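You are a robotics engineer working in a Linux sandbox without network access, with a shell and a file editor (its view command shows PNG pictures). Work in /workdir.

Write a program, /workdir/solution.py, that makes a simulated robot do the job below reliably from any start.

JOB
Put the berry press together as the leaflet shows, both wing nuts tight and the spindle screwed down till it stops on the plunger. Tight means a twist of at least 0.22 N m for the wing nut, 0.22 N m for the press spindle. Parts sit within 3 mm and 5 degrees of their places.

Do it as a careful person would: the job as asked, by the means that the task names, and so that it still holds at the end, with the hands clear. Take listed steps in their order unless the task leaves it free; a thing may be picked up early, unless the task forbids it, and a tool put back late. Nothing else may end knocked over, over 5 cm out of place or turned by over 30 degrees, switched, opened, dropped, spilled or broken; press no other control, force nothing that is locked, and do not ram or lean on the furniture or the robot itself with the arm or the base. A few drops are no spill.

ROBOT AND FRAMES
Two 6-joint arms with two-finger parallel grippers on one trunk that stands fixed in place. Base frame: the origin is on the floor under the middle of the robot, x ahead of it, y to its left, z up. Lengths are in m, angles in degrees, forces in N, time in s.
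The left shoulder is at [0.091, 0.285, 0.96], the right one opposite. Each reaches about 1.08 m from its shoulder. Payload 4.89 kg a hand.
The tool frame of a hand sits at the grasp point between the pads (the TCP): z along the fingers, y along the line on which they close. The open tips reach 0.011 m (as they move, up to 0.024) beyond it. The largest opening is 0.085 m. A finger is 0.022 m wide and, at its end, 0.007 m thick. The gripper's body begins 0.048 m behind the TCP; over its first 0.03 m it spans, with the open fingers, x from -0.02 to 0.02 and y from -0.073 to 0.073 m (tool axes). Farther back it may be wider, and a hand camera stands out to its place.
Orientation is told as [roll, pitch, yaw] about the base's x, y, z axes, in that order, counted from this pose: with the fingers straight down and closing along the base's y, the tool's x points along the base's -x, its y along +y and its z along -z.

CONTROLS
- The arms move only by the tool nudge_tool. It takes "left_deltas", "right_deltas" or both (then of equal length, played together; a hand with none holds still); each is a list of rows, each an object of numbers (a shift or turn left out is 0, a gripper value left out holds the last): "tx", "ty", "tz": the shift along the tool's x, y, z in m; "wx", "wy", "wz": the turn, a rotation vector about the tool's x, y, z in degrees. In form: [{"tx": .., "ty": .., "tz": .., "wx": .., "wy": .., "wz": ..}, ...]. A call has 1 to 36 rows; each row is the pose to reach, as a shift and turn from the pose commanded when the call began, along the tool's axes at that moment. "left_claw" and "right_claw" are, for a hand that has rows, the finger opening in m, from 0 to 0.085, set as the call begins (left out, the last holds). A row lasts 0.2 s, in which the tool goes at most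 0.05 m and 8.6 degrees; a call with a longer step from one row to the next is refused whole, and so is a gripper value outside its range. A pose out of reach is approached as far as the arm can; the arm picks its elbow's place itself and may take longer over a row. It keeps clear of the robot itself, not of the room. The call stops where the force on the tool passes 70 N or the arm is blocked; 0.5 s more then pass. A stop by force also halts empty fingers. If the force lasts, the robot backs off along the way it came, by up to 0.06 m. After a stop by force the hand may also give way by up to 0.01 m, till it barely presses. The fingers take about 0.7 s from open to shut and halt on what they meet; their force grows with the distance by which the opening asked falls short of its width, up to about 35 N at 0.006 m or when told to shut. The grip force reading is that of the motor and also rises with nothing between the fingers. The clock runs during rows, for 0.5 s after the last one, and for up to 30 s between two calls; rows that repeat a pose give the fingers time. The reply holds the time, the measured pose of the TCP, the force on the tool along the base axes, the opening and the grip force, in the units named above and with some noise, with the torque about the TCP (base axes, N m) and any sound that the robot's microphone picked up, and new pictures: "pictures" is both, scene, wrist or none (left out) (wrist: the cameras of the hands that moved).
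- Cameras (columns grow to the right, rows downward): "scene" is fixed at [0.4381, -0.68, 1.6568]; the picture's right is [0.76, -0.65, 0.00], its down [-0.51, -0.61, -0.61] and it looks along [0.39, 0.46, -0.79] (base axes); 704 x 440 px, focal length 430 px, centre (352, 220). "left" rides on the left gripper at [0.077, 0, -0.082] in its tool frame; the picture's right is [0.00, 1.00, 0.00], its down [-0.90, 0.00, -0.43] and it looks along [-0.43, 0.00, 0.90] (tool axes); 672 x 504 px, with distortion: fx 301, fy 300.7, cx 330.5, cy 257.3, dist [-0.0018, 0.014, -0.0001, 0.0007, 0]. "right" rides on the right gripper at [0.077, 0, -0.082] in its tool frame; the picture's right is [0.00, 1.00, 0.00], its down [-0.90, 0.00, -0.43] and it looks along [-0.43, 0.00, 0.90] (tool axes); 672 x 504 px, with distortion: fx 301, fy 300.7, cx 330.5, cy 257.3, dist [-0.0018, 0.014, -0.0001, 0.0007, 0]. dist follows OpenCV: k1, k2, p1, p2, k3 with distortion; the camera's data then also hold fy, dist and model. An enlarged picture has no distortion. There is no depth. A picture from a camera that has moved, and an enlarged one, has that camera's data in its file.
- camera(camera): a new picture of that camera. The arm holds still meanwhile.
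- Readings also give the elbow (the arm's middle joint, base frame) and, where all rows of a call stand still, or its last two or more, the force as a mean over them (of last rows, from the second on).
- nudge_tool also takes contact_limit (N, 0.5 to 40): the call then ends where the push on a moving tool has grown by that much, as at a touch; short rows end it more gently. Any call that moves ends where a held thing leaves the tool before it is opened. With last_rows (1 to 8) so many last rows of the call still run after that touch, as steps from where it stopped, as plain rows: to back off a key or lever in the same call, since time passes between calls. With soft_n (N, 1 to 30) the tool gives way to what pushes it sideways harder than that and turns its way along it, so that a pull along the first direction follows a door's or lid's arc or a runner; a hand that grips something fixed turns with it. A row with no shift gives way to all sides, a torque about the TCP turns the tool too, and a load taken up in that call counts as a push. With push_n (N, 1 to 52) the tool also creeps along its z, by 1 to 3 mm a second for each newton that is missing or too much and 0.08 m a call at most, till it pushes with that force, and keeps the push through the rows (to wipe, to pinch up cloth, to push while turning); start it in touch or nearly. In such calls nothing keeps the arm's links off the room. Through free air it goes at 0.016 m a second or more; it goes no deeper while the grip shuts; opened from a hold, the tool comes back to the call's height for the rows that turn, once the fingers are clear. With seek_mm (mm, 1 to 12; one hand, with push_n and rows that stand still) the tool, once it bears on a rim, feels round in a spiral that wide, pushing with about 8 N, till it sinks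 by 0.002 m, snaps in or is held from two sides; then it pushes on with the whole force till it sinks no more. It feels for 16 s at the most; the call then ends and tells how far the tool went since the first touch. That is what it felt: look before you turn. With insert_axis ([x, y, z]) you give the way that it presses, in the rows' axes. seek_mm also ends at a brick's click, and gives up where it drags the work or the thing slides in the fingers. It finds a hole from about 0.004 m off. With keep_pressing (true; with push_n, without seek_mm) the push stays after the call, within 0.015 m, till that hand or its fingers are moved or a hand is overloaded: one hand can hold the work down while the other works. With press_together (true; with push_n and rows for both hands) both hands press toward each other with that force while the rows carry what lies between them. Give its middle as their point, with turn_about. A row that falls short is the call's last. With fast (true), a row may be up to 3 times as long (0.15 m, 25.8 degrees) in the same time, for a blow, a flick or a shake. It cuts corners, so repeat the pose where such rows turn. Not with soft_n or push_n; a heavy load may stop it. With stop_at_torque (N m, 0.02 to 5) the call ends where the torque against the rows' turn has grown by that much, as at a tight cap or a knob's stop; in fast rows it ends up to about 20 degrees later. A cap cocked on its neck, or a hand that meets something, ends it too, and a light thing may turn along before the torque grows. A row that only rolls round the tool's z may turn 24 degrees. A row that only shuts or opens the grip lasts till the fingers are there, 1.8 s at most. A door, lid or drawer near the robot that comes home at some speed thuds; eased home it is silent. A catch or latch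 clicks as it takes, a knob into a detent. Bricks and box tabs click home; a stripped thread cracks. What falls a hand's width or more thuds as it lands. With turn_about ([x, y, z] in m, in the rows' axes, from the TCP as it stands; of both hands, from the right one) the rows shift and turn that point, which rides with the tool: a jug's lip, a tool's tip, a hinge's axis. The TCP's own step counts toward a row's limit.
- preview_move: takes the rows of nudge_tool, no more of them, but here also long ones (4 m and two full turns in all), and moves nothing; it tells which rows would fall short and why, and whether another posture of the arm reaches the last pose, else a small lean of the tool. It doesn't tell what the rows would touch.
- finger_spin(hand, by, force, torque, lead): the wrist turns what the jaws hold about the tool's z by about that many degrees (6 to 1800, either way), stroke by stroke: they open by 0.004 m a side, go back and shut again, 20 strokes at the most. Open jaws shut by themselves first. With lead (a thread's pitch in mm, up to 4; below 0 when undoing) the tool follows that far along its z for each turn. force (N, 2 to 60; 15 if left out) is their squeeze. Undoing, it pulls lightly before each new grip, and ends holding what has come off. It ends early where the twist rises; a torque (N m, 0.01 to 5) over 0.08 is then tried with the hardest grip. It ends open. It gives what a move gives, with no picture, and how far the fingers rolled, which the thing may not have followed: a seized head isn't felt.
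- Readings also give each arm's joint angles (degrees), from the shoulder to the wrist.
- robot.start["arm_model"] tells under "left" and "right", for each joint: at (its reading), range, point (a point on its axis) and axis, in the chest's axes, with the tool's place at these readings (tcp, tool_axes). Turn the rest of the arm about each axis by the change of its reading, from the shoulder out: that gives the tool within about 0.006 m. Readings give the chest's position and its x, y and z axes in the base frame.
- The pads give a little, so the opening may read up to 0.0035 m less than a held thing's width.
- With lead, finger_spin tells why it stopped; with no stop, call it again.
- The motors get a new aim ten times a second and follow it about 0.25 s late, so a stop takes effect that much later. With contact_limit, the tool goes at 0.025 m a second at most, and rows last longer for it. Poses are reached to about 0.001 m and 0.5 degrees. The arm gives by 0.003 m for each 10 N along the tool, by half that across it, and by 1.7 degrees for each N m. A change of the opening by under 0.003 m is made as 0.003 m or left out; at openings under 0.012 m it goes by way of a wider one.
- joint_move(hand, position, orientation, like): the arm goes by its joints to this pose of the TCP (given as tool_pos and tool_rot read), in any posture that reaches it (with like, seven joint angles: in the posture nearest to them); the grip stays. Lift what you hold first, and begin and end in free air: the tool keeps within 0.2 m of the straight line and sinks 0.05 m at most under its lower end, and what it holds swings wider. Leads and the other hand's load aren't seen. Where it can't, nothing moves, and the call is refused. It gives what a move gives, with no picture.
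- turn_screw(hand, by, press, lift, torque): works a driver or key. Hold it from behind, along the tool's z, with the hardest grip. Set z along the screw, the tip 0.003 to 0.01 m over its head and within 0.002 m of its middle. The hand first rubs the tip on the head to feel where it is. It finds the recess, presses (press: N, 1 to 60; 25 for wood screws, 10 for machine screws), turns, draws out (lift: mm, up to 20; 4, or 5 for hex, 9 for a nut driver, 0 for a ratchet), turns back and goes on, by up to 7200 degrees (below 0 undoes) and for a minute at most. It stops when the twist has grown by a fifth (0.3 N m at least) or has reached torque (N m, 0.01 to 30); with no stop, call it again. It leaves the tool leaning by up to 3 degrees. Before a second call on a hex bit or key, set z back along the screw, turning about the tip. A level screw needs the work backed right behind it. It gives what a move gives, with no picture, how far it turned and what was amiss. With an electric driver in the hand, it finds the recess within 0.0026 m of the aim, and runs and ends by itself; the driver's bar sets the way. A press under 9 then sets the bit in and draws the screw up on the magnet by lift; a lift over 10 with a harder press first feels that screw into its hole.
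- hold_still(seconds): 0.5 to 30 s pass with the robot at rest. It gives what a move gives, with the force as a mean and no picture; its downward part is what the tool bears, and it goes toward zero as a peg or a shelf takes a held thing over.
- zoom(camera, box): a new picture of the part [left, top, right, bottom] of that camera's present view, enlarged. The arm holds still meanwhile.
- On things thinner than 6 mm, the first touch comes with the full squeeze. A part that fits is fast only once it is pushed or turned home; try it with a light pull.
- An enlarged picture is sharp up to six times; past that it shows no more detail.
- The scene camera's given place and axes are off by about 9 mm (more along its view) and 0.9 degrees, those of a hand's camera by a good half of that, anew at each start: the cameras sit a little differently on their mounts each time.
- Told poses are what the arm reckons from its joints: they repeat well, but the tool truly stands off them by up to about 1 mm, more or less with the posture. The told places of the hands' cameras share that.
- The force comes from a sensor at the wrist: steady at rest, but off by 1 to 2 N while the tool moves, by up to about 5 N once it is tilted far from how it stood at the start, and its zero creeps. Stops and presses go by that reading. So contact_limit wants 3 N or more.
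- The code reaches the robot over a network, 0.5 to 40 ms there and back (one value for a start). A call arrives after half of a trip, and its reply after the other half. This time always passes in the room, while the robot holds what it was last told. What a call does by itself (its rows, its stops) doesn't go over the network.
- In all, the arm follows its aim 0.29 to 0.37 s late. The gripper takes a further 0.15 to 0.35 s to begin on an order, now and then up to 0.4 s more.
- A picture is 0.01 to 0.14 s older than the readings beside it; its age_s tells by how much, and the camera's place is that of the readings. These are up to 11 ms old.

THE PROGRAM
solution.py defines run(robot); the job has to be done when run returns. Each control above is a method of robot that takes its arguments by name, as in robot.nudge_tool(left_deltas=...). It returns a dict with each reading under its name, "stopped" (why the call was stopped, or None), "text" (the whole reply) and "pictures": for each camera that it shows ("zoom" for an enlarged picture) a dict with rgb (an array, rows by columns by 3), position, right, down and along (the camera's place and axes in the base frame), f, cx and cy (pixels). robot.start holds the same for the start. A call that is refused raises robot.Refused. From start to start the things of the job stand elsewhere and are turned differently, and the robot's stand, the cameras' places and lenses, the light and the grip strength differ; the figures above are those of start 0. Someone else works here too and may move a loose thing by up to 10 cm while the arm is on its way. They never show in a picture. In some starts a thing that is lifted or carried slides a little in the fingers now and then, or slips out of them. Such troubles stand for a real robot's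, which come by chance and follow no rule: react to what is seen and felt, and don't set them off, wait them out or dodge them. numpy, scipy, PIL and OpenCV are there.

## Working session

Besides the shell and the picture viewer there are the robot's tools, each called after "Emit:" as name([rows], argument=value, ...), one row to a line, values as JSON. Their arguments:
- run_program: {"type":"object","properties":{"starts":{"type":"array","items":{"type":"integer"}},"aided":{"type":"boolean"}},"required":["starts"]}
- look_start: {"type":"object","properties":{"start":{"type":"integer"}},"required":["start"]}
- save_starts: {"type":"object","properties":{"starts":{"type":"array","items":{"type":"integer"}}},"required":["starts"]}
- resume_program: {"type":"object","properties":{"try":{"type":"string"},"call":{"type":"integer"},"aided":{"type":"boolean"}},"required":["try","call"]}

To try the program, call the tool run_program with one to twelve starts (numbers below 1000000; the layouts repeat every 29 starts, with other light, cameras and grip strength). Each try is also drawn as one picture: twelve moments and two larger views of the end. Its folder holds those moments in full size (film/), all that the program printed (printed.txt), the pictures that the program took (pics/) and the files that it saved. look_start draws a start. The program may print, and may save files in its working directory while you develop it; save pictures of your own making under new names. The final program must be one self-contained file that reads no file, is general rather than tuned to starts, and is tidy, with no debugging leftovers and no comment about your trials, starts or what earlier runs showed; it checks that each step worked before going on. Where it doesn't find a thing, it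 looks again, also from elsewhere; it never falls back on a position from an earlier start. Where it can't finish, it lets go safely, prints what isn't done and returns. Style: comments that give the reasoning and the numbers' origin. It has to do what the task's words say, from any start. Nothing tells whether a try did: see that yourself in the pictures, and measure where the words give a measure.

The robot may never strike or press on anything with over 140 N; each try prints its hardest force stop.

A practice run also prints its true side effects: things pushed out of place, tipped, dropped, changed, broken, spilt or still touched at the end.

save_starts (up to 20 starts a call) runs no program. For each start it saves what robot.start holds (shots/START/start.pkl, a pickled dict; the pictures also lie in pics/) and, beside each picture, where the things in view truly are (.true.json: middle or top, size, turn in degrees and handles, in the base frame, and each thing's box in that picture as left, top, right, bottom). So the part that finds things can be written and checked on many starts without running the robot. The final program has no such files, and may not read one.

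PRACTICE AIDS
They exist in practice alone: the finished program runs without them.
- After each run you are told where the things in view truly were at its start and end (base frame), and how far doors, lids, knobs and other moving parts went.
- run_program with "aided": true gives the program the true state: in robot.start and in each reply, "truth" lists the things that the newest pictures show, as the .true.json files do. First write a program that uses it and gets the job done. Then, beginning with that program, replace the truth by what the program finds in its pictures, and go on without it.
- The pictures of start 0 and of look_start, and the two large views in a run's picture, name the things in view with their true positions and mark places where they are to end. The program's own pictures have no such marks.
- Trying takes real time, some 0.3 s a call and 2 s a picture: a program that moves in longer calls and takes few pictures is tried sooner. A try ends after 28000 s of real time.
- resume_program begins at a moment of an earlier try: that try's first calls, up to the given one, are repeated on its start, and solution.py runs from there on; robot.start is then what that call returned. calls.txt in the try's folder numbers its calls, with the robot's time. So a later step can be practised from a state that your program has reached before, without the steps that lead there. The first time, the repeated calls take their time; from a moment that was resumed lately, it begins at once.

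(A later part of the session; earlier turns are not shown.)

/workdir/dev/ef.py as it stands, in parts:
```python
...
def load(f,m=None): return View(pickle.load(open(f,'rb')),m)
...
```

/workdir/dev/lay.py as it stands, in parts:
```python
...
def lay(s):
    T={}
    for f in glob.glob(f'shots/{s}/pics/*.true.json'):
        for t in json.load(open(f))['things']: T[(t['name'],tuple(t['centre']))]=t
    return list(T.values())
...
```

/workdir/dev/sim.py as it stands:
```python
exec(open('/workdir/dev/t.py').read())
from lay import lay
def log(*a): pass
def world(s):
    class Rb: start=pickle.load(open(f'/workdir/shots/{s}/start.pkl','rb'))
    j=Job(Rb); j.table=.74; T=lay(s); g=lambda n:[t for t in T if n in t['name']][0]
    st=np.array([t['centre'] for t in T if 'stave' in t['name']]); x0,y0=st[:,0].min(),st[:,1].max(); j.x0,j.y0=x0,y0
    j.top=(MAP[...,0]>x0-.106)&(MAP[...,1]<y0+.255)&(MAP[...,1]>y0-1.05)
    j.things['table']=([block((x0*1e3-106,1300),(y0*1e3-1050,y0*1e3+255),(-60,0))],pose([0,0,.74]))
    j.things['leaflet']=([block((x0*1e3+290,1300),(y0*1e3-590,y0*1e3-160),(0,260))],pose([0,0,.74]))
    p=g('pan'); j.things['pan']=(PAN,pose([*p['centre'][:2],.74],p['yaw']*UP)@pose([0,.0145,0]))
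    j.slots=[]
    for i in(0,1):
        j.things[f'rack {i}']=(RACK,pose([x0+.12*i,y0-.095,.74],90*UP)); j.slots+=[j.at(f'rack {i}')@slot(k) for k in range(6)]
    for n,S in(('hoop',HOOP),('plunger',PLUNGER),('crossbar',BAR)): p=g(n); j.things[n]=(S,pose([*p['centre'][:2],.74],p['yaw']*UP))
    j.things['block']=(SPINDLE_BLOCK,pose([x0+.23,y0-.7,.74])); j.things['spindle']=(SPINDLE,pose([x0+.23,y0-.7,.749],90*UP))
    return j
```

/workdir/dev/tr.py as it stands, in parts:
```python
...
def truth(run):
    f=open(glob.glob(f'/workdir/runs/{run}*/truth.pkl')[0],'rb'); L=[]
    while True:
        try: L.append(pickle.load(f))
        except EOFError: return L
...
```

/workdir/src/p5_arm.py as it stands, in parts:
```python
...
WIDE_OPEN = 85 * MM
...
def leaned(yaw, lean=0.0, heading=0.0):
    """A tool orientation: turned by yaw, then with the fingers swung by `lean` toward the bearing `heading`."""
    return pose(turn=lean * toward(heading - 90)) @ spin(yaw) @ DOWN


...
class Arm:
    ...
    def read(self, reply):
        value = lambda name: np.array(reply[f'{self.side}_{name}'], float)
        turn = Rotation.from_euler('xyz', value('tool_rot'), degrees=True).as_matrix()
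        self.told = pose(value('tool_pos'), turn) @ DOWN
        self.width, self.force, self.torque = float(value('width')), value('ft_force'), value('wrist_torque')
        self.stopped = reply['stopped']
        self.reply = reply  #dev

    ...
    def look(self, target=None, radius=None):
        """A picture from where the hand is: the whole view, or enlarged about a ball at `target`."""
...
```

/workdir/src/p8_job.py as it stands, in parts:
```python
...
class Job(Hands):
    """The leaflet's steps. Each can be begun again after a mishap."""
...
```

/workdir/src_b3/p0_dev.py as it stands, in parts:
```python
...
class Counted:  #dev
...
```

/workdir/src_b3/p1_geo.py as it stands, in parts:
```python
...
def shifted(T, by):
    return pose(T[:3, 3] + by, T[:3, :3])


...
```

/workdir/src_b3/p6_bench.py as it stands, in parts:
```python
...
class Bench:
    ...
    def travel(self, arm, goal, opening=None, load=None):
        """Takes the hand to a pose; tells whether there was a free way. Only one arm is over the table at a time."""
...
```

```bash
cd /workdir; cat dev/lay.py; ls shots | sort -n | tr '\n' ' '; cat > /tmp/a.py <<'E'
exec(open('/workdir/dev/sim.py').read())
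import os
for s in sorted(map(int,os.listdir('/workdir/shots')),key=lambda s:(s%29,s)):
    T=lay(s); st=np.array([t['centre'] for t in T if 'stave' in t['name']]); x0,y0=st[:,0].min(),st[:,1].max()
    print(s,s%29,'%.2f %.2f'%(x0,y0),[(tuple((np.array(t['centre'][:3])*1000).round().astype(int).tolist()),round(float(np.hypot(t['centre'][0]-.06,t['centre'][1]-.42)),2)) for t in T if 'nut' in t['name']])
E
python /tmp/a.py; grep -H "^wing nut" runs/*/log.txt | awk '{print $1,$3,$4,$5,$6,$7}' | sed 's/runs\///;s/\/log.txt:wing//' | sort -t t -k3 -n | tr '\n' ';' | cut -c1-3500
```

```text
import json,glob,numpy as np
def lay(s):
    T={}
    for f in glob.glob(f'shots/{s}/pics/*.true.json'):
        for t in json.load(open(f))['things']: T[(t['name'],tuple(t['centre']))]=t
    return list(T.values())
if __name__=='__main__':
  for s in range(29):
    T=lay(s); o=f'{s:2d}'
    st=np.array([t['centre'] for t in T if 'stave' in t['name']]); o+=' rack %.2f %.2f'%(st[:,0].min(),st[:,1].max())
    for n in('pan','hoop','plunger','crossbar','nut'):
        for t in T:
            if n in t['name']:
                c=np.array(t['centre'][:2]); a=np.radians(t['yaw'])
                if n=='pan': c=c+.0145*np.array([-np.sin(a),np.cos(a)])
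                o+=' | %s %.2f %.2f %4d'%(n[:3],*c,t['yaw'])+(' d%.2f'%np.hypot(c[0]-.06,c[1]+.42) if n in('pan','crossbar') else '')
    print(o)
0 1 2 3 4 5 6 7 8 9 10 11 12 13 14 15 16 17 18 19 20 21 22 23 24 25 26 27 28 0 0 0.75 0.30 []
1 1 0.70 0.25 []
2 2 0.70 0.20 []
3 3 0.70 0.20 []
4 4 0.70 0.30 []
5 5 0.75 0.15 []
6 6 0.75 0.20 []
7 7 0.75 0.20 []
8 8 0.70 0.25 []
9 9 0.70 0.30 []
10 10 0.70 0.20 []
11 11 0.75 0.25 []
12 12 0.75 0.10 []
13 13 0.70 0.30 []
14 14 0.70 0.20 []
15 15 0.70 0.25 []
16 16 0.75 0.30 []
17 17 0.70 0.10 []
18 18 0.70 0.20 []
19 19 0.70 0.20 []
20 20 0.75 0.10 []
21 21 0.75 0.20 []
22 22 0.70 0.20 []
23 23 0.70 0.30 []
24 24 0.70 0.10 []
25 25 0.75 0.25 []
26 26 0.75 0.15 []
27 27 0.70 0.20 []
28 28 0.70 0.25 []
025_start0 0 [1078. -524. 748.3 90.;025_start0 1 [1016. 194. 748.3 90.;026_start0 0 [1016. 196. 748.1 90.;026_start0 1 [1080. -522. 748.1 90.;028_start0 0 [1016.2 170.4 748.4 -13.5;028_start0 1 [678.1 179.4 748.6 69.2;025_start1 0 [964. 92. 749.4 90.;025_start1 1 [892. 52. 749.4 90.;026_start1 0 [966. 94. 748.3 90.;026_start1 1 [892. 52. 748.3 90.;028_start1 0 [962.9 93.6 749. 91.4;028_start1 1 [877.9 41.5 749. 74.2;029_start1 0 [962.9 93.4 749.5 89.1;029_start1 1 [878. 41.6 749.5 74.;030_start1 0 [962.9 93.3 748.8 89.6;030_start1 1 [878.1 41.4 748.8 74.2;031_start1 0 [963.7 93.1 748.7 89.1;031_start1 1 [878.4 41.7 748.8 73.6;025_start2 0 [ 990. -500. 748.8;025_start2 1 [1010. 208. 748.8 90.;026_start2 0 [686. 286. 749.1 90.;026_start2 1 [ 990. -498. 749.1;029_start2 0 [677.1 280.8 748.9 80.;029_start2 1 [1020.6 199.7 749.1 77.5;031_start2 0 [677. 281. 749. 85.4;031_start2 1 [1020.6 200. 749.2 78.1;027_start3 0 [925.4 21. 750.1 74.6;027_start3 1 [983.4 234.2 750.4 86.1;027_start4 0 [918.8 308.2 749.5 22.5;027_start4 1 [903.4 86.6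 749.4 94.6;027_start5 0 [986.5 136.1 749.1 81.2;027_start5 1 [936.2 13.8 749.1 89.2;026_start6 0 [1040. 208. 748.4 90.;026_start6 1 [800. 102. 748.4 90.;028_start6 0 [790.4 97.1 748.3 80.9;028_start6 1 [1032.3 185.8 748.2 43.4;026_start7 0 [1020. 192. 749.1 90.;026_start7 1 [808. 38. 749.1 90.;028_start7 0 [1022.3 168.6 748.4 -15.1;028_start7 1 [817.3 19.3 748.8 54.;026_start8 0 [734. 396. 749.1 90.;026_start8 1 [940. 194. 749.1 90.;026_start9 0 [1026. -518. 749.1 90.;026_start9 1 [1066. 120. 749.1 90.;029_start9 0 [915.1 68.5 749.4 35.5;029_start9 1 [1053.1 99.1 749.5 49.5;030_start9 0 [915.5 68.3 749.7 35.7;030_start9 1 [1052.7 99.1 749.9 49.7;031_start9 0 [915.2 68.3 749.5 36.;031_start9 1 [1053.1 99.2 749.6 49.8;026_start10 0 [ 744. -330. 749.6;026_start10 1 [1022. 38. 749.6 90.;027_start11 0 [798.3 365.3 749. 86.6;027_start11 1 [ 676.5 78.7 748.9;029_start12 0 [813.2 31.9 748.7 84.;029_start12 1 [799. 181.6 748.7 80.5;031_start12 0 [814.9 32.4 749.4 89.8;031_start12 1 [799.4 181.1 749.4 80.9;010_start22 0 [ 856. -452. 748.2;010_start22 1 [984. 142. 748.2 90.;011_start22 0 [ 858. -452. 748.2;011_start22 1 [984. 144. 748.2 90.;012_start22 0 [ 858. -452. 748.5;012_start22 1 [984. 144. 748.5 90.;013_start22 0 [ 852. -456. 748.3;013_start22 1 [984. 140. 748.3 90.;019_start22 0 [984. 142. 748.1 90.;019_start22 1 [750. 184. 748.1 90.;032_start42 0 [943.4 317.2 748.3 35.5;032_start42 1 [1073.9 134.7 748.5 87.3;032_start45 0 [873.1 397.7 748.7 86.4;032_start45 1 [700.3 255.3 748.4 66.;032_start51 0 [983.8 141.2 750.2 89.6;032_start51 1 [ 750.2 158.8 750.2;032_start54 0 [940.3 12.1 748.9 -32.7;032_start54 1 [975. 86.2 749. 58.1;
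```

```bash
cd /workdir; cat > /tmp/a.py <<'E'
import pickle
f=open('/workdir/runs/032_start42/truth.pkl','rb'); seen=[]
while 1:
    try: n,p,T=pickle.load(f)
    except EOFError: break
    for t in T:
        if 'nut' in t['name']:
            k=str({a:b for a,b in t.items() if a not in('box','boxes','camera')})
            if k not in seen: seen.append(k); print(n,p,t)
    if len(seen)>5: break
E
python /tmp/a.py | cut -c1-400; ls runs | tail -5; cat dev/build.py; python - <<'E'
import pickle
s=pickle.load(open('/workdir/shots/13/start.pkl','rb')); print(s['arm_model']['left'])
E
```

```text
031_start9
032_start42
032_start45
032_start51
032_start54
# build.py [final] [extra.py ...] [run:step]
import sys,glob,re,base64,pickle
fs=sorted(glob.glob('/workdir/src/p[1-9]*.py'))
extra=[a for a in sys.argv[1:] if a.endswith('.py')]
if 'final' in sys.argv:
    s=''.join(l for f in fs for l in open(f) if not l.rstrip().endswith('#dev'))
else:
    s=open(fs[0]).read()+open('/workdir/src/p0_dev.py').read()+''.join(open(f).read() for f in fs[1:]+extra)
    for a in sys.argv[1:]:
        if ':' in a:
            r,k=a.split(':'); f=glob.glob(f'/workdir/runs/{r}*/state{k}.pkl')[0]; b=open(f,'rb').read()
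            s=s.replace('STATE = None','STATE = %r'%base64.b64encode(b)); print('resume',f.split('/')[-2],'call',pickle.loads(b)['n'])
open('/workdir/solution.py','w').write(s.rstrip()+'\n'); compile(s,'solution.py','exec'); print(s.count('\n'),'lines')
{'at': [-6.66, -0.76, 0.0, 103.69, 102.89, 90.01, -6.69], 'range': [[-170.0, 170.0], [-95.0, 112.0], [0.0, 0.0], [2.0, 164.0], [-66.0, 273.0], [-170.0, 170.0], [-175.0, 175.0]], 'point': [[0.06, 0.42, 0.0], [0.076, 0.2829, 0.0], [0.076, 0.2829, 0.0], [0.0552, 0.4124, 0.425], [0.4347, 0.4567, 0.3373], [0.4494, 0.3306, 0.3372], [0.5487, 0.3422, 0.2372]], 'axis': [[0.0, 0.0, -1.0], [-0.116, 0.9932, 0.0], [0.0, 0.0, 0.0], [-0.116, 0.9932, 0.0], [0.116, -0.9932, 0.0], [0.9932, 0.116, -0.0007], [0.0008, -0.0001, 1.0]], 'slides': [False, False, False, False, False, False, False], 'tcp': [0.5486, 0.3422, 0.0951], 'tool_axes': [[-1.0, 0.0004, 0.0008], [0.0004, 1.0, 0.0001], [-0.0008, 0.0001, -1.0]]}
```

```bash
cd /workdir; cat > /tmp/a.py <<'E'
import pickle,collections
f=open('/workdir/runs/032_start42/truth.pkl','rb'); c=collections.Counter()
while 1:
    try: n,p,T=pickle.load(f)
    except EOFError: break
    for t in T: c[t['name']]+=1
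print(c)
E
python /tmp/a.py; ls runs/032_start42; for r in 029_start9 030_start9 031_start9; do echo $r; grep "TAKE.*nut\|MISHAP" runs/$r/log.txt | head -6 | cut -c1-200| sed 's/wing nut/nut/g;s/  */ /g'; done
```

```text
Counter({'oak stave': 51960, 'press pan': 4330, 'wooden plunger': 4330, 'top hoop': 4330, 'crossbar': 4330})
calls.txt
film
film.png
log.txt
pics
printed.txt
solution.py
state0.pkl
state1.pkl
state10.pkl
state11.pkl
state12.pkl
state13.pkl
state14.pkl
state15.pkl
state16.pkl
state2.pkl
state3.pkl
state4.pkl
state5.pkl
state6.pkl
state7.pkl
state8.pkl
state9.pkl
truth.pkl
views.pkl
029_start9
TAKE right nut 0 [915.3 68.1 749.6 35.8 103.8 106.8] -> [ 674.4 -240.9 749.3 22. -113.4 -116.6] grip [ 6.8 16.4 11.2 74.9 9.3 -52.5] 0.0443
TAKE right nut 0 [ 670.7 -234.1 749.4 76.6 -74.8 -93.6] -> [ 670. -230. 740.3 0. 0. 180. ] grip [ -5.1 15.4 22.8 110.3 -79.8 58.4] 0.054
MISHAP the nut is not in the fingers
TAKE right nut 0 [ 682.9 -250.9 749.4 37.8 -120.8 -126.2] -> [ 670. -540. 740.3 0. 0. -60. ] grip [ -4.5 15.3 23. 109.2 -81.6 57. ] 0.054
MISHAP the nut is not in the fingers
TAKE right nut 0 [ 680.5 -255.1 749.3 75.7 -74.8 -94.7] -> [ 670. -170. 740.3 0. 0. 180. ] grip [ -5. 15.3 19.6 103.2 -74.6 65.8] 0.054
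030_start9
TAKE right nut 0 [915.2 68.6 749.9 36.2 103.6 106.5] -> [ 664.1 -300.2 749.5 29.6 110.4 110.4] grip [ 6.9 16.3 11.1 74.8 9.2 -52.5] 0.0443
TAKE left nut 0 [ 662.8 -297.6 749.3 13.6 105.4 104.4] -> [ 662.8 -297.6 749.3 13.6 105.4 104.4] grip [ -3.7 14.5 20.4 102.2 -79.5 61.2] 0.054
TAKE right nut 0 [ 651.8 -308.6 749.3 25.9 114.8 117. ] -> [ 664.1 -300.2 749.5 29.6 110.4 110.4] grip [ 3.7 14.4 14.1 87.3 30.2 -34.1] 0.0443
TAKE right nut 0 [ 676.1 -292.3 749.5 -30.5 120.4 124.4] -> [ 676.1 -292.3 749.5 -30.5 120.4 124.4] grip [ -4.4 14.2 26.3 83.2 112.8 -34.3] 0.054
MISHAP the nut is not in the fingers
TAKE right nut 0 [ 672.7 -311.6 749.6 55.4 -107.8 -113.9] -> [ 672.7 -311.6 749.6 55.4 -107.8 -113.9] grip [ -5. 16.2 22.2 108. -79.5 59.5] 0.054
031_start9
TAKE right nut 0 [915.4 68.3 749.6 36.2 103.4 106.7] -> [ 664.1 -300.2 749.3 38.2 111. 115.2] grip [ 6.9 17. 11.2 75. 9.3 -52.6] 0.0443
TAKE right nut 0 [ 684.1 -286.5 749.4 25.1 -101. -88.4] -> [ 684.1 -286.5 749.4 25.1 -101. -88.4] grip [ 4.9 15.3 19.5 102.6 75. -65.6] 0.054
TAKE right nut 0 [ 683.8 -286.3 749.1 24.1 -100.6 -87.7] -> [ 683.8 -286.3 749.1 24.1 -100.6 -87.7] grip [ 4.7 13.9 17.6 89.8 64.3 -77.9] 0.054
MISHAP the nut is no longer there
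TAKE right nut 0 [ 681.1 -286.4 754.5 51.4 -129. -74. ] -> [ 680.2 -295.9 749.3 45. -92.3 -85.2] grip [ 1.4 16.8 7.5 60.4 -49.2 55.1] 0.048299999999999996
TAKE right nut 0 [ 668.8 -297.1 749.2 -31. 123.7 124.3] -> [ 668.8 -297.1 749.2 -31. 123.7 124.3] grip [ -4. 14.6 17.1 85.9 -65.5 76.6] 0.054
```

```bash
cd /workdir; cat > dev/x_sv.py <<'E'
def run(robot):
    robot = Counted(robot); job = Job(robot); arm = job.left
    for x, y, lean in ((0.74, 0.33, 0), (0.84, 0.33, 18), (0.84, 0.08, 18), (0.74, 0.08, 0)):
        if job.travel(arm, shifted(leaned(0, lean), [x, y, arm.base[2] + 0.08]), WIDE_OPEN): arm.look()
E
python dev/build.py dev/x_sv.py; cat dev/t.py
```

```text
2121 lines
import sys,pickle,time,glob
exec(''.join(open(f).read() for f in sorted(glob.glob('/workdir/src/p[0-9]*.py'))))
sys.path.insert(0,'/workdir/dev')
np.set_printoptions(precision=2,suppress=True,linewidth=170)
from ef import hs,vs
def toolpose(st,h): return pose(st[h+'_tool_pos'],Rotation.from_euler('xyz',st[h+'_tool_rot'],degrees=True).as_matrix())@DOWN
def loadv(f,mount=np.zeros(6)):
    p=pickle.load(open(f,'rb')); h=p['cam']; st=p['state']
    return View(p,(gripper(round(st[h+'_width']*1000)),toolpose(st,h)),mount)
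def draw(v,P,col=(0,255,0),sc=1,im=None):
    if im is None: im=cv2.resize(v.rgb[:,:,::-1],None,fx=sc,fy=sc,interpolation=cv2.INTER_CUBIC)
    for u in (v.pixels(P)+.5)*sc-.5:
        if 0<=u[0]<im.shape[1]-1 and 0<=u[1]<im.shape[0]-1: im[int(round(u[1])),int(round(u[0]))]=col; im[int(round(u[1])),int(round(u[0]))+1]=col
    return im
def show(T): return np.r_[T[:3,3]*1000,rotvec(T)]
def views(run):
    out=[None]
    with open(glob.glob(f'/workdir/runs/{run}*/views.pkl')[0],'rb') as f:
        while True:
            try: out.append(pickle.load(f))
            except EOFError: return out
def mk(p,mount=None,wood=None):
    p=dict(p); p['rgb']=cv2.imdecode(p['jpg'],1)[:,:,::-1].copy()
    return View(p,(gripper(round(max(p['width'],0)*1000))[:7],p['tool']),p['mount'] if mount is None else mount,p['wood'] if wood is None else wood)
def tune(name,groups,build,p,doubt,steps=(1,.5,.25,.12)):
    """groups: list of [views, pose, others]"""
    def ev(p,groups):
        S=build(*p); sc=[]; out=[]
        for V,g,others in groups:
            e=lambda v,T:visible_edges(v,S,T,others)
            T,q,_=fit_edges(V,e,g,doubt,reach=1*MM); out.append((T,q))
            for v in V:
                P,D=e(v,T); P=carry(T,P); f,n,c=seek_edges(v,P,D@T[:3,:3].T,3,False); sc.append((np.exp(-(((v.pixels(P)-f)*n).sum(1)/1.2)**2)*c).mean())
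        return np.mean(sc),out
    p=np.array(p,float); best,o=ev(p,groups)
    for st in steps:
      for rep in range(2):
        for i in range(len(p)):
            for d in(st,-st):
                while True:
                    r=p.copy(); r[i]+=d; s,oo=ev(r,groups)
                    if s>best+1e-3: best,p,o=s,r,oo
                    else: break
    print(name,p,round(best,2)); [print('   ',show(T),round(q,2)) for T,q in o]; return build(*p),o
```

Emit:
run_program(starts=[10,14,15,17,18,19,20,21,23,24,26,27], aided=true)

```text
start 10: the program ran to its end; ended at 7 s after 8 calls; force stops 0; side effects: none; picture: runs/033_start10/film.png
truly, at the start (base frame, m): press pan middle [0.796, -0.176, 0.846], turned 19.0 degrees; oak stave middle [0.7, 0.2, 0.798], turned -90.0 degrees; oak stave middle [0.7, 0.162, 0.798], turned -90.0 degrees; oak stave middle [0.7, 0.124, 0.798], turned -90.0 degrees; oak stave middle [0.7, 0.086, 0.798], turned -90.0 degrees; oak stave middle [0.7, 0.048, 0.798], turned -90.0 degrees; oak stave middle [0.7, 0.01, 0.798], turned -90.0 degrees; oak stave middle [0.82, 0.2, 0.798], turned -90.0 degrees; oak stave middle [0.82, 0.162, 0.798], turned -90.0 degrees; oak stave middle [0.82, 0.124, 0.798], turned -90.0 degrees; oak stave middle [0.82, 0.086, 0.798], turned -90.0 degrees; oak stave middle [0.82, 0.048, 0.798], turned -90.0 degrees; oak stave middle [0.82, 0.01, 0.798], turned -90.0 degrees; wooden plunger middle [0.729, -0.616, 0.798], turned -4.0 degrees; top hoop middle [0.717, -0.439, 0.747], turned -87.0 degrees; crossbar middle [0.848, -0.482, 0.753], turned -100.0 degrees
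truly, at the end (base frame, m): press pan middle [0.796, -0.176, 0.846], turned 19.0 degrees; oak stave middle [0.7, 0.2, 0.798], turned -90.0 degrees; oak stave middle [0.7, 0.162, 0.798], turned -90.0 degrees; oak stave middle [0.7, 0.124, 0.798], turned -90.0 degrees; oak stave middle [0.7, 0.086, 0.798], turned -90.0 degrees; oak stave middle [0.7, 0.048, 0.798], turned -90.0 degrees; oak stave middle [0.7, 0.01, 0.798], turned -90.0 degrees; oak stave middle [0.82, 0.2, 0.798], turned -90.0 degrees; oak stave middle [0.82, 0.162, 0.798], turned -90.0 degrees; oak stave middle [0.82, 0.124, 0.798], turned -90.0 degrees; oak stave middle [0.82, 0.086, 0.798], turned -90.0 degrees; oak stave middle [0.82, 0.048, 0.798], turned -90.0 degrees; oak stave middle [0.82, 0.01, 0.798], turned -90.0 degrees; wooden plunger middle [0.729, -0.616, 0.798], turned -4.0 degrees; top hoop middle [0.717, -0.439, 0.747], turned -87.0 degrees; crossbar middle [0.848, -0.482, 0.753], turned -100.0 degrees

start 14: the program ran to its end; ended at 8 s after 8 calls; force stops 0; side effects: none; picture: runs/033_start14/film.png
truly, at the start (base frame, m): press pan middle [0.825, -0.2, 0.846], turned -90.0 degrees; oak stave middle [0.7, 0.2, 0.798], turned -90.0 degrees; oak stave middle [0.7, 0.162, 0.798], turned -90.0 degrees; oak stave middle [0.7, 0.124, 0.798], turned -90.0 degrees; oak stave middle [0.7, 0.086, 0.798], turned -90.0 degrees; oak stave middle [0.7, 0.048, 0.798], turned -90.0 degrees; oak stave middle [0.7, 0.01, 0.798], turned -90.0 degrees; oak stave middle [0.82, 0.2, 0.798], turned -90.0 degrees; oak stave middle [0.82, 0.162, 0.798], turned -90.0 degrees; oak stave middle [0.82, 0.124, 0.798], turned -90.0 degrees; oak stave middle [0.82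, 0.086, 0.798], turned -90.0 degrees; oak stave middle [0.82, 0.048, 0.798], turned -90.0 degrees; oak stave middle [0.82, 0.01, 0.798], turned -90.0 degrees; wooden plunger middle [0.678, -0.676, 0.798], turned 154.0 degrees; top hoop middle [0.678, -0.465, 0.747], turned 3.0 degrees; crossbar middle [0.822, -0.479, 0.753], turned -104.0 degrees
truly, at the end (base frame, m): press pan middle [0.825, -0.2, 0.846], turned -90.0 degrees; oak stave middle [0.7, 0.2, 0.798], turned -90.0 degrees; oak stave middle [0.7, 0.162, 0.798], turned -90.0 degrees; oak stave middle [0.7, 0.124, 0.798], turned -90.0 degrees; oak stave middle [0.7, 0.086, 0.798], turned -90.0 degrees; oak stave middle [0.7, 0.048, 0.798], turned -90.0 degrees; oak stave middle [0.7, 0.01, 0.798], turned -90.0 degrees; oak stave middle [0.82, 0.2, 0.798], turned -90.0 degrees; oak stave middle [0.82, 0.162, 0.798], turned -90.0 degrees; oak stave middle [0.82, 0.124, 0.798], turned -90.0 degrees; oak stave middle [0.82, 0.086, 0.798], turned -90.0 degrees; oak stave middle [0.82, 0.048, 0.798], turned -90.0 degrees; oak stave middle [0.82, 0.01, 0.798], turned -90.0 degrees; wooden plunger middle [0.678, -0.676, 0.798], turned 154.0 degrees; top hoop middle [0.678, -0.465, 0.747], turned 3.0 degrees; crossbar middle [0.822, -0.479, 0.753], turned -104.0 degrees

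start 15: the program ran to its end; ended at 8 s after 8 calls; force stops 0; side effects: none; picture: runs/033_start15/film.png
truly, at the start (base frame, m): press pan middle [0.845, -0.128, 0.846], turned 18.0 degrees; oak stave middle [0.7, 0.25, 0.798], turned -90.0 degrees; oak stave middle [0.7, 0.212, 0.798], turned -90.0 degrees; oak stave middle [0.7, 0.174, 0.798], turned -90.0 degrees; oak stave middle [0.7, 0.136, 0.798], turned -90.0 degrees; oak stave middle [0.7, 0.098, 0.798], turned -90.0 degrees; oak stave middle [0.7, 0.06, 0.798], turned -90.0 degrees; oak stave middle [0.82, 0.25, 0.798], turned -90.0 degrees; oak stave middle [0.82, 0.212, 0.798], turned -90.0 degrees; oak stave middle [0.82, 0.174, 0.798], turned -90.0 degrees; oak stave middle [0.82, 0.136, 0.798], turned -90.0 degrees; oak stave middle [0.82, 0.098, 0.798], turned -90.0 degrees; oak stave middle [0.82, 0.06, 0.798], turned -90.0 degrees; wooden plunger middle [0.73, -0.535, 0.798], turned 77.0 degrees; top hoop middle [0.713, -0.381, 0.747], turned -89.0 degrees; crossbar middle [0.832, -0.441, 0.753], turned -90.0 degrees
truly, at the end (base frame, m): press pan middle [0.845, -0.128, 0.846], turned 18.0 degrees; oak stave middle [0.7, 0.25, 0.798], turned -90.0 degrees; oak stave middle [0.7, 0.212, 0.798], turned -90.0 degrees; oak stave middle [0.7, 0.174, 0.798], turned -90.0 degrees; oak stave middle [0.7, 0.136, 0.798], turned -90.0 degrees; oak stave middle [0.7, 0.098, 0.798], turned -90.0 degrees; oak stave middle [0.7, 0.06, 0.798], turned -90.0 degrees; oak stave middle [0.82, 0.25, 0.798], turned -90.0 degrees; oak stave middle [0.82, 0.212, 0.798], turned -90.0 degrees; oak stave middle [0.82, 0.174, 0.798], turned -90.0 degrees; oak stave middle [0.82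, 0.136, 0.798], turned -90.0 degrees; oak stave middle [0.82, 0.098, 0.798], turned -90.0 degrees; oak stave middle [0.82, 0.06, 0.798], turned -90.0 degrees; wooden plunger middle [0.73, -0.535, 0.798], turned 77.0 degrees; top hoop middle [0.713, -0.381, 0.747], turned -89.0 degrees; crossbar middle [0.832, -0.441, 0.753], turned -90.0 degrees

start 17: the program ran to its end; ended at 8 s after 8 calls; force stops 0; side effects: none; picture: runs/033_start17/film.png
truly, at the start (base frame, m): press pan middle [0.862, -0.278, 0.846], turned -9.0 degrees; oak stave middle [0.7, 0.1, 0.798], turned -90.0 degrees; oak stave middle [0.7, 0.062, 0.798], turned -90.0 degrees; oak stave middle [0.7, 0.024, 0.798], turned -90.0 degrees; oak stave middle [0.7, -0.014, 0.798], turned -90.0 degrees; oak stave middle [0.7, -0.052, 0.798], turned -90.0 degrees; oak stave middle [0.7, -0.09, 0.798], turned -90.0 degrees; oak stave middle [0.82, 0.1, 0.798], turned -90.0 degrees; oak stave middle [0.82, 0.062, 0.798], turned -90.0 degrees; oak stave middle [0.82, 0.024, 0.798], turned -90.0 degrees; oak stave middle [0.82, -0.014, 0.798], turned -90.0 degrees; oak stave middle [0.82, -0.052, 0.798], turned -90.0 degrees; oak stave middle [0.82, -0.09, 0.798], turned -90.0 degrees; wooden plunger middle [0.717, -0.67, 0.798], turned 2.0 degrees; top hoop middle [0.697, -0.526, 0.747], turned -97.0 degrees; crossbar middle [0.859, -0.648, 0.753], turned -77.0 degrees
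truly, at the end (base frame, m): press pan middle [0.862, -0.278, 0.846], turned -9.0 degrees; oak stave middle [0.7, 0.1, 0.798], turned -90.0 degrees; oak stave middle [0.7, 0.062, 0.798], turned -90.0 degrees; oak stave middle [0.7, 0.024, 0.798], turned -90.0 degrees; oak stave middle [0.7, -0.014, 0.798], turned -90.0 degrees; oak stave middle [0.7, -0.052, 0.798], turned -90.0 degrees; oak stave middle [0.7, -0.09, 0.798], turned -90.0 degrees; oak stave middle [0.82, 0.1, 0.798], turned -90.0 degrees; oak stave middle [0.82, 0.062, 0.798], turned -90.0 degrees; oak stave middle [0.82, 0.024, 0.798], turned -90.0 degrees; oak stave middle [0.82, -0.014, 0.798], turned -90.0 degrees; oak stave middle [0.82, -0.052, 0.798], turned -90.0 degrees; oak stave middle [0.82, -0.09, 0.798], turned -90.0 degrees; wooden plunger middle [0.717, -0.67, 0.798], turned 2.0 degrees; top hoop middle [0.697, -0.526, 0.747], turned -97.0 degrees; crossbar middle [0.859, -0.648, 0.753], turned -77.0 degrees

start 18: the program ran to its end; ended at 8 s after 8 calls; force stops 0; side effects: none; picture: runs/033_start18/film.png
truly, at the start (base frame, m): press pan middle [0.799, -0.191, 0.846], turned -178.0 degrees; oak stave middle [0.7, 0.2, 0.798], turned -90.0 degrees; oak stave middle [0.7, 0.162, 0.798], turned -90.0 degrees; oak stave middle [0.7, 0.124, 0.798], turned -90.0 degrees; oak stave middle [0.7, 0.086, 0.798], turned -90.0 degrees; oak stave middle [0.7, 0.048, 0.798], turned -90.0 degrees; oak stave middle [0.7, 0.01, 0.798], turned -90.0 degrees; oak stave middle [0.82, 0.2, 0.798], turned -90.0 degrees; oak stave middle [0.82, 0.162, 0.798], turned -90.0 degrees; oak stave middle [0.82, 0.124, 0.798], turned -90.0 degrees; oak stave middle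 [0.82, 0.086, 0.798], turned -90.0 degrees; oak stave middle [0.82, 0.048, 0.798], turned -90.0 degrees; oak stave middle [0.82, 0.01, 0.798], turned -90.0 degrees; wooden plunger middle [0.734, -0.607, 0.798], turned -32.0 degrees; top hoop middle [0.722, -0.44, 0.747], turned -83.0 degrees; crossbar middle [0.855, -0.551, 0.753], turned -102.0 degrees
truly, at the end (base frame, m): press pan middle [0.799, -0.191, 0.846], turned -178.0 degrees; oak stave middle [0.7, 0.2, 0.798], turned -90.0 degrees; oak stave middle [0.7, 0.162, 0.798], turned -90.0 degrees; oak stave middle [0.7, 0.124, 0.798], turned -90.0 degrees; oak stave middle [0.7, 0.086, 0.798], turned -90.0 degrees; oak stave middle [0.7, 0.048, 0.798], turned -90.0 degrees; oak stave middle [0.7, 0.01, 0.798], turned -90.0 degrees; oak stave middle [0.82, 0.2, 0.798], turned -90.0 degrees; oak stave middle [0.82, 0.162, 0.798], turned -90.0 degrees; oak stave middle [0.82, 0.124, 0.798], turned -90.0 degrees; oak stave middle [0.82, 0.086, 0.798], turned -90.0 degrees; oak stave middle [0.82, 0.048, 0.798], turned -90.0 degrees; oak stave middle [0.82, 0.01, 0.798], turned -90.0 degrees; wooden plunger middle [0.734, -0.607, 0.798], turned -32.0 degrees; top hoop middle [0.722, -0.44, 0.747], turned -83.0 degrees; crossbar middle [0.855, -0.551, 0.753], turned -102.0 degrees

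start 19: the program ran to its end; ended at 8 s after 8 calls; force stops 0; side effects: none; picture: runs/033_start19/film.png
truly, at the start (base frame, m): press pan middle [0.844, -0.164, 0.846], turned 107.0 degrees; oak stave middle [0.7, 0.2, 0.798], turned -90.0 degrees; oak stave middle [0.7, 0.162, 0.798], turned -90.0 degrees; oak stave middle [0.7, 0.124, 0.798], turned -90.0 degrees; oak stave middle [0.7, 0.086, 0.798], turned -90.0 degrees; oak stave middle [0.7, 0.048, 0.798], turned -90.0 degrees; oak stave middle [0.7, 0.01, 0.798], turned -90.0 degrees; oak stave middle [0.82, 0.2, 0.798], turned -90.0 degrees; oak stave middle [0.82, 0.162, 0.798], turned -90.0 degrees; oak stave middle [0.82, 0.124, 0.798], turned -90.0 degrees; oak stave middle [0.82, 0.086, 0.798], turned -90.0 degrees; oak stave middle [0.82, 0.048, 0.798], turned -90.0 degrees; oak stave middle [0.82, 0.01, 0.798], turned -90.0 degrees; wooden plunger middle [0.759, -0.659, 0.798], turned -27.0 degrees; top hoop middle [0.723, -0.472, 0.747], turned -72.0 degrees; crossbar middle [0.872, -0.539, 0.753], turned -88.0 degrees
truly, at the end (base frame, m): press pan middle [0.844, -0.164, 0.846], turned 107.0 degrees; oak stave middle [0.7, 0.2, 0.798], turned -90.0 degrees; oak stave middle [0.7, 0.162, 0.798], turned -90.0 degrees; oak stave middle [0.7, 0.124, 0.798], turned -90.0 degrees; oak stave middle [0.7, 0.086, 0.798], turned -90.0 degrees; oak stave middle [0.7, 0.048, 0.798], turned -90.0 degrees; oak stave middle [0.7, 0.01, 0.798], turned -90.0 degrees; oak stave middle [0.82, 0.2, 0.798], turned -90.0 degrees; oak stave middle [0.82, 0.162, 0.798], turned -90.0 degrees; oak stave middle [0.82, 0.124, 0.798], turned -90.0 degrees; oak stave middle [0.82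, 0.086, 0.798], turned -90.0 degrees; oak stave middle [0.82, 0.048, 0.798], turned -90.0 degrees; oak stave middle [0.82, 0.01, 0.798], turned -90.0 degrees; wooden plunger middle [0.759, -0.659, 0.798], turned -27.0 degrees; top hoop middle [0.723, -0.472, 0.747], turned -72.0 degrees; crossbar middle [0.872, -0.539, 0.753], turned -88.0 degrees

start 20: the program ran to its end; ended at 8 s after 8 calls; force stops 0; side effects: none; picture: runs/033_start20/film.png
truly, at the start (base frame, m): press pan middle [0.8, -0.285, 0.846], turned 70.0 degrees; oak stave middle [0.75, 0.1, 0.798], turned -90.0 degrees; oak stave middle [0.75, 0.062, 0.798], turned -90.0 degrees; oak stave middle [0.75, 0.024, 0.798], turned -90.0 degrees; oak stave middle [0.75, -0.014, 0.798], turned -90.0 degrees; oak stave middle [0.75, -0.052, 0.798], turned -90.0 degrees; oak stave middle [0.75, -0.09, 0.798], turned -90.0 degrees; oak stave middle [0.87, 0.1, 0.798], turned -90.0 degrees; oak stave middle [0.87, 0.062, 0.798], turned -90.0 degrees; oak stave middle [0.87, 0.024, 0.798], turned -90.0 degrees; oak stave middle [0.87, -0.014, 0.798], turned -90.0 degrees; oak stave middle [0.87, -0.052, 0.798], turned -90.0 degrees; oak stave middle [0.87, -0.09, 0.798], turned -90.0 degrees; wooden plunger middle [0.761, -0.801, 0.798], turned -34.0 degrees; top hoop middle [0.737, -0.553, 0.747], turned -97.0 degrees; crossbar middle [0.902, -0.63, 0.753], turned -103.0 degrees
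truly, at the end (base frame, m): press pan middle [0.8, -0.285, 0.846], turned 70.0 degrees; oak stave middle [0.75, 0.1, 0.798], turned -90.0 degrees; oak stave middle [0.75, 0.062, 0.798], turned -90.0 degrees; oak stave middle [0.75, 0.024, 0.798], turned -90.0 degrees; oak stave middle [0.75, -0.014, 0.798], turned -90.0 degrees; oak stave middle [0.75, -0.052, 0.798], turned -90.0 degrees; oak stave middle [0.75, -0.09, 0.798], turned -90.0 degrees; oak stave middle [0.87, 0.1, 0.798], turned -90.0 degrees; oak stave middle [0.87, 0.062, 0.798], turned -90.0 degrees; oak stave middle [0.87, 0.024, 0.798], turned -90.0 degrees; oak stave middle [0.87, -0.014, 0.798], turned -90.0 degrees; oak stave middle [0.87, -0.052, 0.798], turned -90.0 degrees; oak stave middle [0.87, -0.09, 0.798], turned -90.0 degrees; wooden plunger middle [0.761, -0.801, 0.798], turned -34.0 degrees; top hoop middle [0.737, -0.553, 0.747], turned -97.0 degrees; crossbar middle [0.902, -0.63, 0.753], turned -103.0 degrees

start 21: the program ran to its end; ended at 8 s after 8 calls; force stops 0; side effects: none; picture: runs/033_start21/film.png
truly, at the start (base frame, m): press pan middle [0.82, -0.18, 0.846], turned -19.0 degrees; oak stave middle [0.75, 0.2, 0.798], turned -90.0 degrees; oak stave middle [0.75, 0.162, 0.798], turned -90.0 degrees; oak stave middle [0.75, 0.124, 0.798], turned -90.0 degrees; oak stave middle [0.75, 0.086, 0.798], turned -90.0 degrees; oak stave middle [0.75, 0.048, 0.798], turned -90.0 degrees; oak stave middle [0.75, 0.01, 0.798], turned -90.0 degrees; oak stave middle [0.87, 0.2, 0.798], turned -90.0 degrees; oak stave middle [0.87, 0.162, 0.798], turned -90.0 degrees; oak stave middle [0.87, 0.124, 0.798], turned -90.0 degrees; oak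 stave middle [0.87, 0.086, 0.798], turned -90.0 degrees; oak stave middle [0.87, 0.048, 0.798], turned -90.0 degrees; oak stave middle [0.87, 0.01, 0.798], turned -90.0 degrees; wooden plunger middle [0.72, -0.648, 0.798], turned -136.0 degrees; top hoop middle [0.773, -0.467, 0.747], turned -90.0 degrees; crossbar middle [0.898, -0.508, 0.753], turned -82.0 degrees
truly, at the end (base frame, m): press pan middle [0.82, -0.18, 0.846], turned -19.0 degrees; oak stave middle [0.75, 0.2, 0.798], turned -90.0 degrees; oak stave middle [0.75, 0.162, 0.798], turned -90.0 degrees; oak stave middle [0.75, 0.124, 0.798], turned -90.0 degrees; oak stave middle [0.75, 0.086, 0.798], turned -90.0 degrees; oak stave middle [0.75, 0.048, 0.798], turned -90.0 degrees; oak stave middle [0.75, 0.01, 0.798], turned -90.0 degrees; oak stave middle [0.87, 0.2, 0.798], turned -90.0 degrees; oak stave middle [0.87, 0.162, 0.798], turned -90.0 degrees; oak stave middle [0.87, 0.124, 0.798], turned -90.0 degrees; oak stave middle [0.87, 0.086, 0.798], turned -90.0 degrees; oak stave middle [0.87, 0.048, 0.798], turned -90.0 degrees; oak stave middle [0.87, 0.01, 0.798], turned -90.0 degrees; wooden plunger middle [0.72, -0.648, 0.798], turned -136.0 degrees; top hoop middle [0.773, -0.467, 0.747], turned -90.0 degrees; crossbar middle [0.898, -0.508, 0.753], turned -82.0 degrees

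start 23: the program ran to its end; ended at 7 s after 8 calls; force stops 0; side effects: none; picture: runs/033_start23/film.png
truly, at the start (base frame, m): press pan middle [0.825, -0.1, 0.846], turned -90.0 degrees; oak stave middle [0.7, 0.3, 0.798], turned -90.0 degrees; oak stave middle [0.7, 0.262, 0.798], turned -90.0 degrees; oak stave middle [0.7, 0.224, 0.798], turned -90.0 degrees; oak stave middle [0.7, 0.186, 0.798], turned -90.0 degrees; oak stave middle [0.7, 0.148, 0.798], turned -90.0 degrees; oak stave middle [0.7, 0.11, 0.798], turned -90.0 degrees; oak stave middle [0.82, 0.3, 0.798], turned -90.0 degrees; oak stave middle [0.82, 0.262, 0.798], turned -90.0 degrees; oak stave middle [0.82, 0.224, 0.798], turned -90.0 degrees; oak stave middle [0.82, 0.186, 0.798], turned -90.0 degrees; oak stave middle [0.82, 0.148, 0.798], turned -90.0 degrees; oak stave middle [0.82, 0.11, 0.798], turned -90.0 degrees; wooden plunger middle [0.769, -0.595, 0.798], turned -105.0 degrees; top hoop middle [0.805, -0.309, 0.747], turned 89.0 degrees; crossbar middle [0.752, -0.443, 0.753], turned -13.0 degrees
truly, at the end (base frame, m): press pan middle [0.825, -0.1, 0.846], turned -90.0 degrees; oak stave middle [0.7, 0.3, 0.798], turned -90.0 degrees; oak stave middle [0.7, 0.262, 0.798], turned -90.0 degrees; oak stave middle [0.7, 0.224, 0.798], turned -90.0 degrees; oak stave middle [0.7, 0.186, 0.798], turned -90.0 degrees; oak stave middle [0.7, 0.148, 0.798], turned -90.0 degrees; oak stave middle [0.7, 0.11, 0.798], turned -90.0 degrees; oak stave middle [0.82, 0.3, 0.798], turned -90.0 degrees; oak stave middle [0.82, 0.262, 0.798], turned -90.0 degrees; oak stave middle [0.82, 0.224, 0.798], turned -90.0 degrees; oak stave middle [0.82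, 0.186, 0.798], turned -90.0 degrees; oak stave middle [0.82, 0.148, 0.798], turned -90.0 degrees; oak stave middle [0.82, 0.11, 0.798], turned -90.0 degrees; wooden plunger middle [0.769, -0.595, 0.798], turned -105.0 degrees; top hoop middle [0.805, -0.309, 0.747], turned 89.0 degrees; crossbar middle [0.752, -0.443, 0.753], turned -13.0 degrees

start 24: the program ran to its end; ended at 8 s after 8 calls; force stops 0; side effects: none; picture: runs/033_start24/film.png
truly, at the start (base frame, m): press pan middle [0.812, -0.284, 0.846], turned 18.0 degrees; oak stave middle [0.7, 0.1, 0.798], turned -90.0 degrees; oak stave middle [0.7, 0.062, 0.798], turned -90.0 degrees; oak stave middle [0.7, 0.024, 0.798], turned -90.0 degrees; oak stave middle [0.7, -0.014, 0.798], turned -90.0 degrees; oak stave middle [0.7, -0.052, 0.798], turned -90.0 degrees; oak stave middle [0.7, -0.09, 0.798], turned -90.0 degrees; oak stave middle [0.82, 0.1, 0.798], turned -90.0 degrees; oak stave middle [0.82, 0.062, 0.798], turned -90.0 degrees; oak stave middle [0.82, 0.024, 0.798], turned -90.0 degrees; oak stave middle [0.82, -0.014, 0.798], turned -90.0 degrees; oak stave middle [0.82, -0.052, 0.798], turned -90.0 degrees; oak stave middle [0.82, -0.09, 0.798], turned -90.0 degrees; wooden plunger middle [0.727, -0.732, 0.798], turned 164.0 degrees; top hoop middle [0.72, -0.565, 0.747], turned 78.0 degrees; crossbar middle [0.849, -0.677, 0.753], turned -91.0 degrees
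truly, at the end (base frame, m): press pan middle [0.812, -0.284, 0.846], turned 18.0 degrees; oak stave middle [0.7, 0.1, 0.798], turned -90.0 degrees; oak stave middle [0.7, 0.062, 0.798], turned -90.0 degrees; oak stave middle [0.7, 0.024, 0.798], turned -90.0 degrees; oak stave middle [0.7, -0.014, 0.798], turned -90.0 degrees; oak stave middle [0.7, -0.052, 0.798], turned -90.0 degrees; oak stave middle [0.7, -0.09, 0.798], turned -90.0 degrees; oak stave middle [0.82, 0.1, 0.798], turned -90.0 degrees; oak stave middle [0.82, 0.062, 0.798], turned -90.0 degrees; oak stave middle [0.82, 0.024, 0.798], turned -90.0 degrees; oak stave middle [0.82, -0.014, 0.798], turned -90.0 degrees; oak stave middle [0.82, -0.052, 0.798], turned -90.0 degrees; oak stave middle [0.82, -0.09, 0.798], turned -90.0 degrees; wooden plunger middle [0.727, -0.732, 0.798], turned 164.0 degrees; top hoop middle [0.72, -0.565, 0.747], turned 78.0 degrees; crossbar middle [0.849, -0.677, 0.753], turned -91.0 degrees

start 26: the program ran to its end; ended at 7 s after 8 calls; force stops 0; side effects: none; picture: runs/033_start26/film.png
truly, at the start (base frame, m): press pan middle [0.816, -0.226, 0.846], turned 15.0 degrees; oak stave middle [0.75, 0.15, 0.798], turned -90.0 degrees; oak stave middle [0.75, 0.112, 0.798], turned -90.0 degrees; oak stave middle [0.75, 0.074, 0.798], turned -90.0 degrees; oak stave middle [0.75, 0.036, 0.798], turned -90.0 degrees; oak stave middle [0.75, -0.002, 0.798], turned -90.0 degrees; oak stave middle [0.75, -0.04, 0.798], turned -90.0 degrees; oak stave middle [0.87, 0.15, 0.798], turned -90.0 degrees; oak stave middle [0.87, 0.112, 0.798], turned -90.0 degrees; oak stave middle [0.87, 0.074, 0.798], turned -90.0 degrees; oak stave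 middle [0.87, 0.036, 0.798], turned -90.0 degrees; oak stave middle [0.87, -0.002, 0.798], turned -90.0 degrees; oak stave middle [0.87, -0.04, 0.798], turned -90.0 degrees; wooden plunger middle [0.888, -0.665, 0.798], turned -98.0 degrees; top hoop middle [0.861, -0.494, 0.747], turned -100.0 degrees; crossbar middle [1.051, -0.637, 0.753], turned -96.0 degrees
truly, at the end (base frame, m): press pan middle [0.816, -0.226, 0.846], turned 15.0 degrees; oak stave middle [0.75, 0.15, 0.798], turned -90.0 degrees; oak stave middle [0.75, 0.112, 0.798], turned -90.0 degrees; oak stave middle [0.75, 0.074, 0.798], turned -90.0 degrees; oak stave middle [0.75, 0.036, 0.798], turned -90.0 degrees; oak stave middle [0.75, -0.002, 0.798], turned -90.0 degrees; oak stave middle [0.75, -0.04, 0.798], turned -90.0 degrees; oak stave middle [0.87, 0.15, 0.798], turned -90.0 degrees; oak stave middle [0.87, 0.112, 0.798], turned -90.0 degrees; oak stave middle [0.87, 0.074, 0.798], turned -90.0 degrees; oak stave middle [0.87, 0.036, 0.798], turned -90.0 degrees; oak stave middle [0.87, -0.002, 0.798], turned -90.0 degrees; oak stave middle [0.87, -0.04, 0.798], turned -90.0 degrees; wooden plunger middle [0.888, -0.665, 0.798], turned -98.0 degrees; top hoop middle [0.861, -0.494, 0.747], turned -100.0 degrees; crossbar middle [1.051, -0.637, 0.753], turned -96.0 degrees

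start 27: the program ran to its end; ended at 8 s after 8 calls; force stops 0; side effects: none; picture: runs/033_start27/film.png
truly, at the start (base frame, m): press pan middle [0.825, -0.2, 0.846], turned -90.0 degrees; oak stave middle [0.7, 0.2, 0.798], turned -90.0 degrees; oak stave middle [0.7, 0.162, 0.798], turned -90.0 degrees; oak stave middle [0.7, 0.124, 0.798], turned -90.0 degrees; oak stave middle [0.7, 0.086, 0.798], turned -90.0 degrees; oak stave middle [0.7, 0.048, 0.798], turned -90.0 degrees; oak stave middle [0.7, 0.01, 0.798], turned -90.0 degrees; oak stave middle [0.82, 0.2, 0.798], turned -90.0 degrees; oak stave middle [0.82, 0.162, 0.798], turned -90.0 degrees; oak stave middle [0.82, 0.124, 0.798], turned -90.0 degrees; oak stave middle [0.82, 0.086, 0.798], turned -90.0 degrees; oak stave middle [0.82, 0.048, 0.798], turned -90.0 degrees; oak stave middle [0.82, 0.01, 0.798], turned -90.0 degrees; wooden plunger middle [0.732, -0.595, 0.798], turned -109.0 degrees; top hoop middle [0.704, -0.448, 0.747], turned 86.0 degrees; crossbar middle [0.837, -0.672, 0.753], turned -87.0 degrees
truly, at the end (base frame, m): press pan middle [0.825, -0.2, 0.846], turned -90.0 degrees; oak stave middle [0.7, 0.2, 0.798], turned -90.0 degrees; oak stave middle [0.7, 0.162, 0.798], turned -90.0 degrees; oak stave middle [0.7, 0.124, 0.798], turned -90.0 degrees; oak stave middle [0.7, 0.086, 0.798], turned -90.0 degrees; oak stave middle [0.7, 0.048, 0.798], turned -90.0 degrees; oak stave middle [0.7, 0.01, 0.798], turned -90.0 degrees; oak stave middle [0.82, 0.2, 0.798], turned -90.0 degrees; oak stave middle [0.82, 0.162, 0.798], turned -90.0 degrees; oak stave middle [0.82, 0.124, 0.798], turned -90.0 degrees; oak stave middle [0.82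, 0.086, 0.798], turned -90.0 degrees; oak stave middle [0.82, 0.048, 0.798], turned -90.0 degrees; oak stave middle [0.82, 0.01, 0.798], turned -90.0 degrees; wooden plunger middle [0.732, -0.595, 0.798], turned -109.0 degrees; top hoop middle [0.704, -0.448, 0.747], turned 86.0 degrees; crossbar middle [0.837, -0.672, 0.753], turned -87.0 degrees
```

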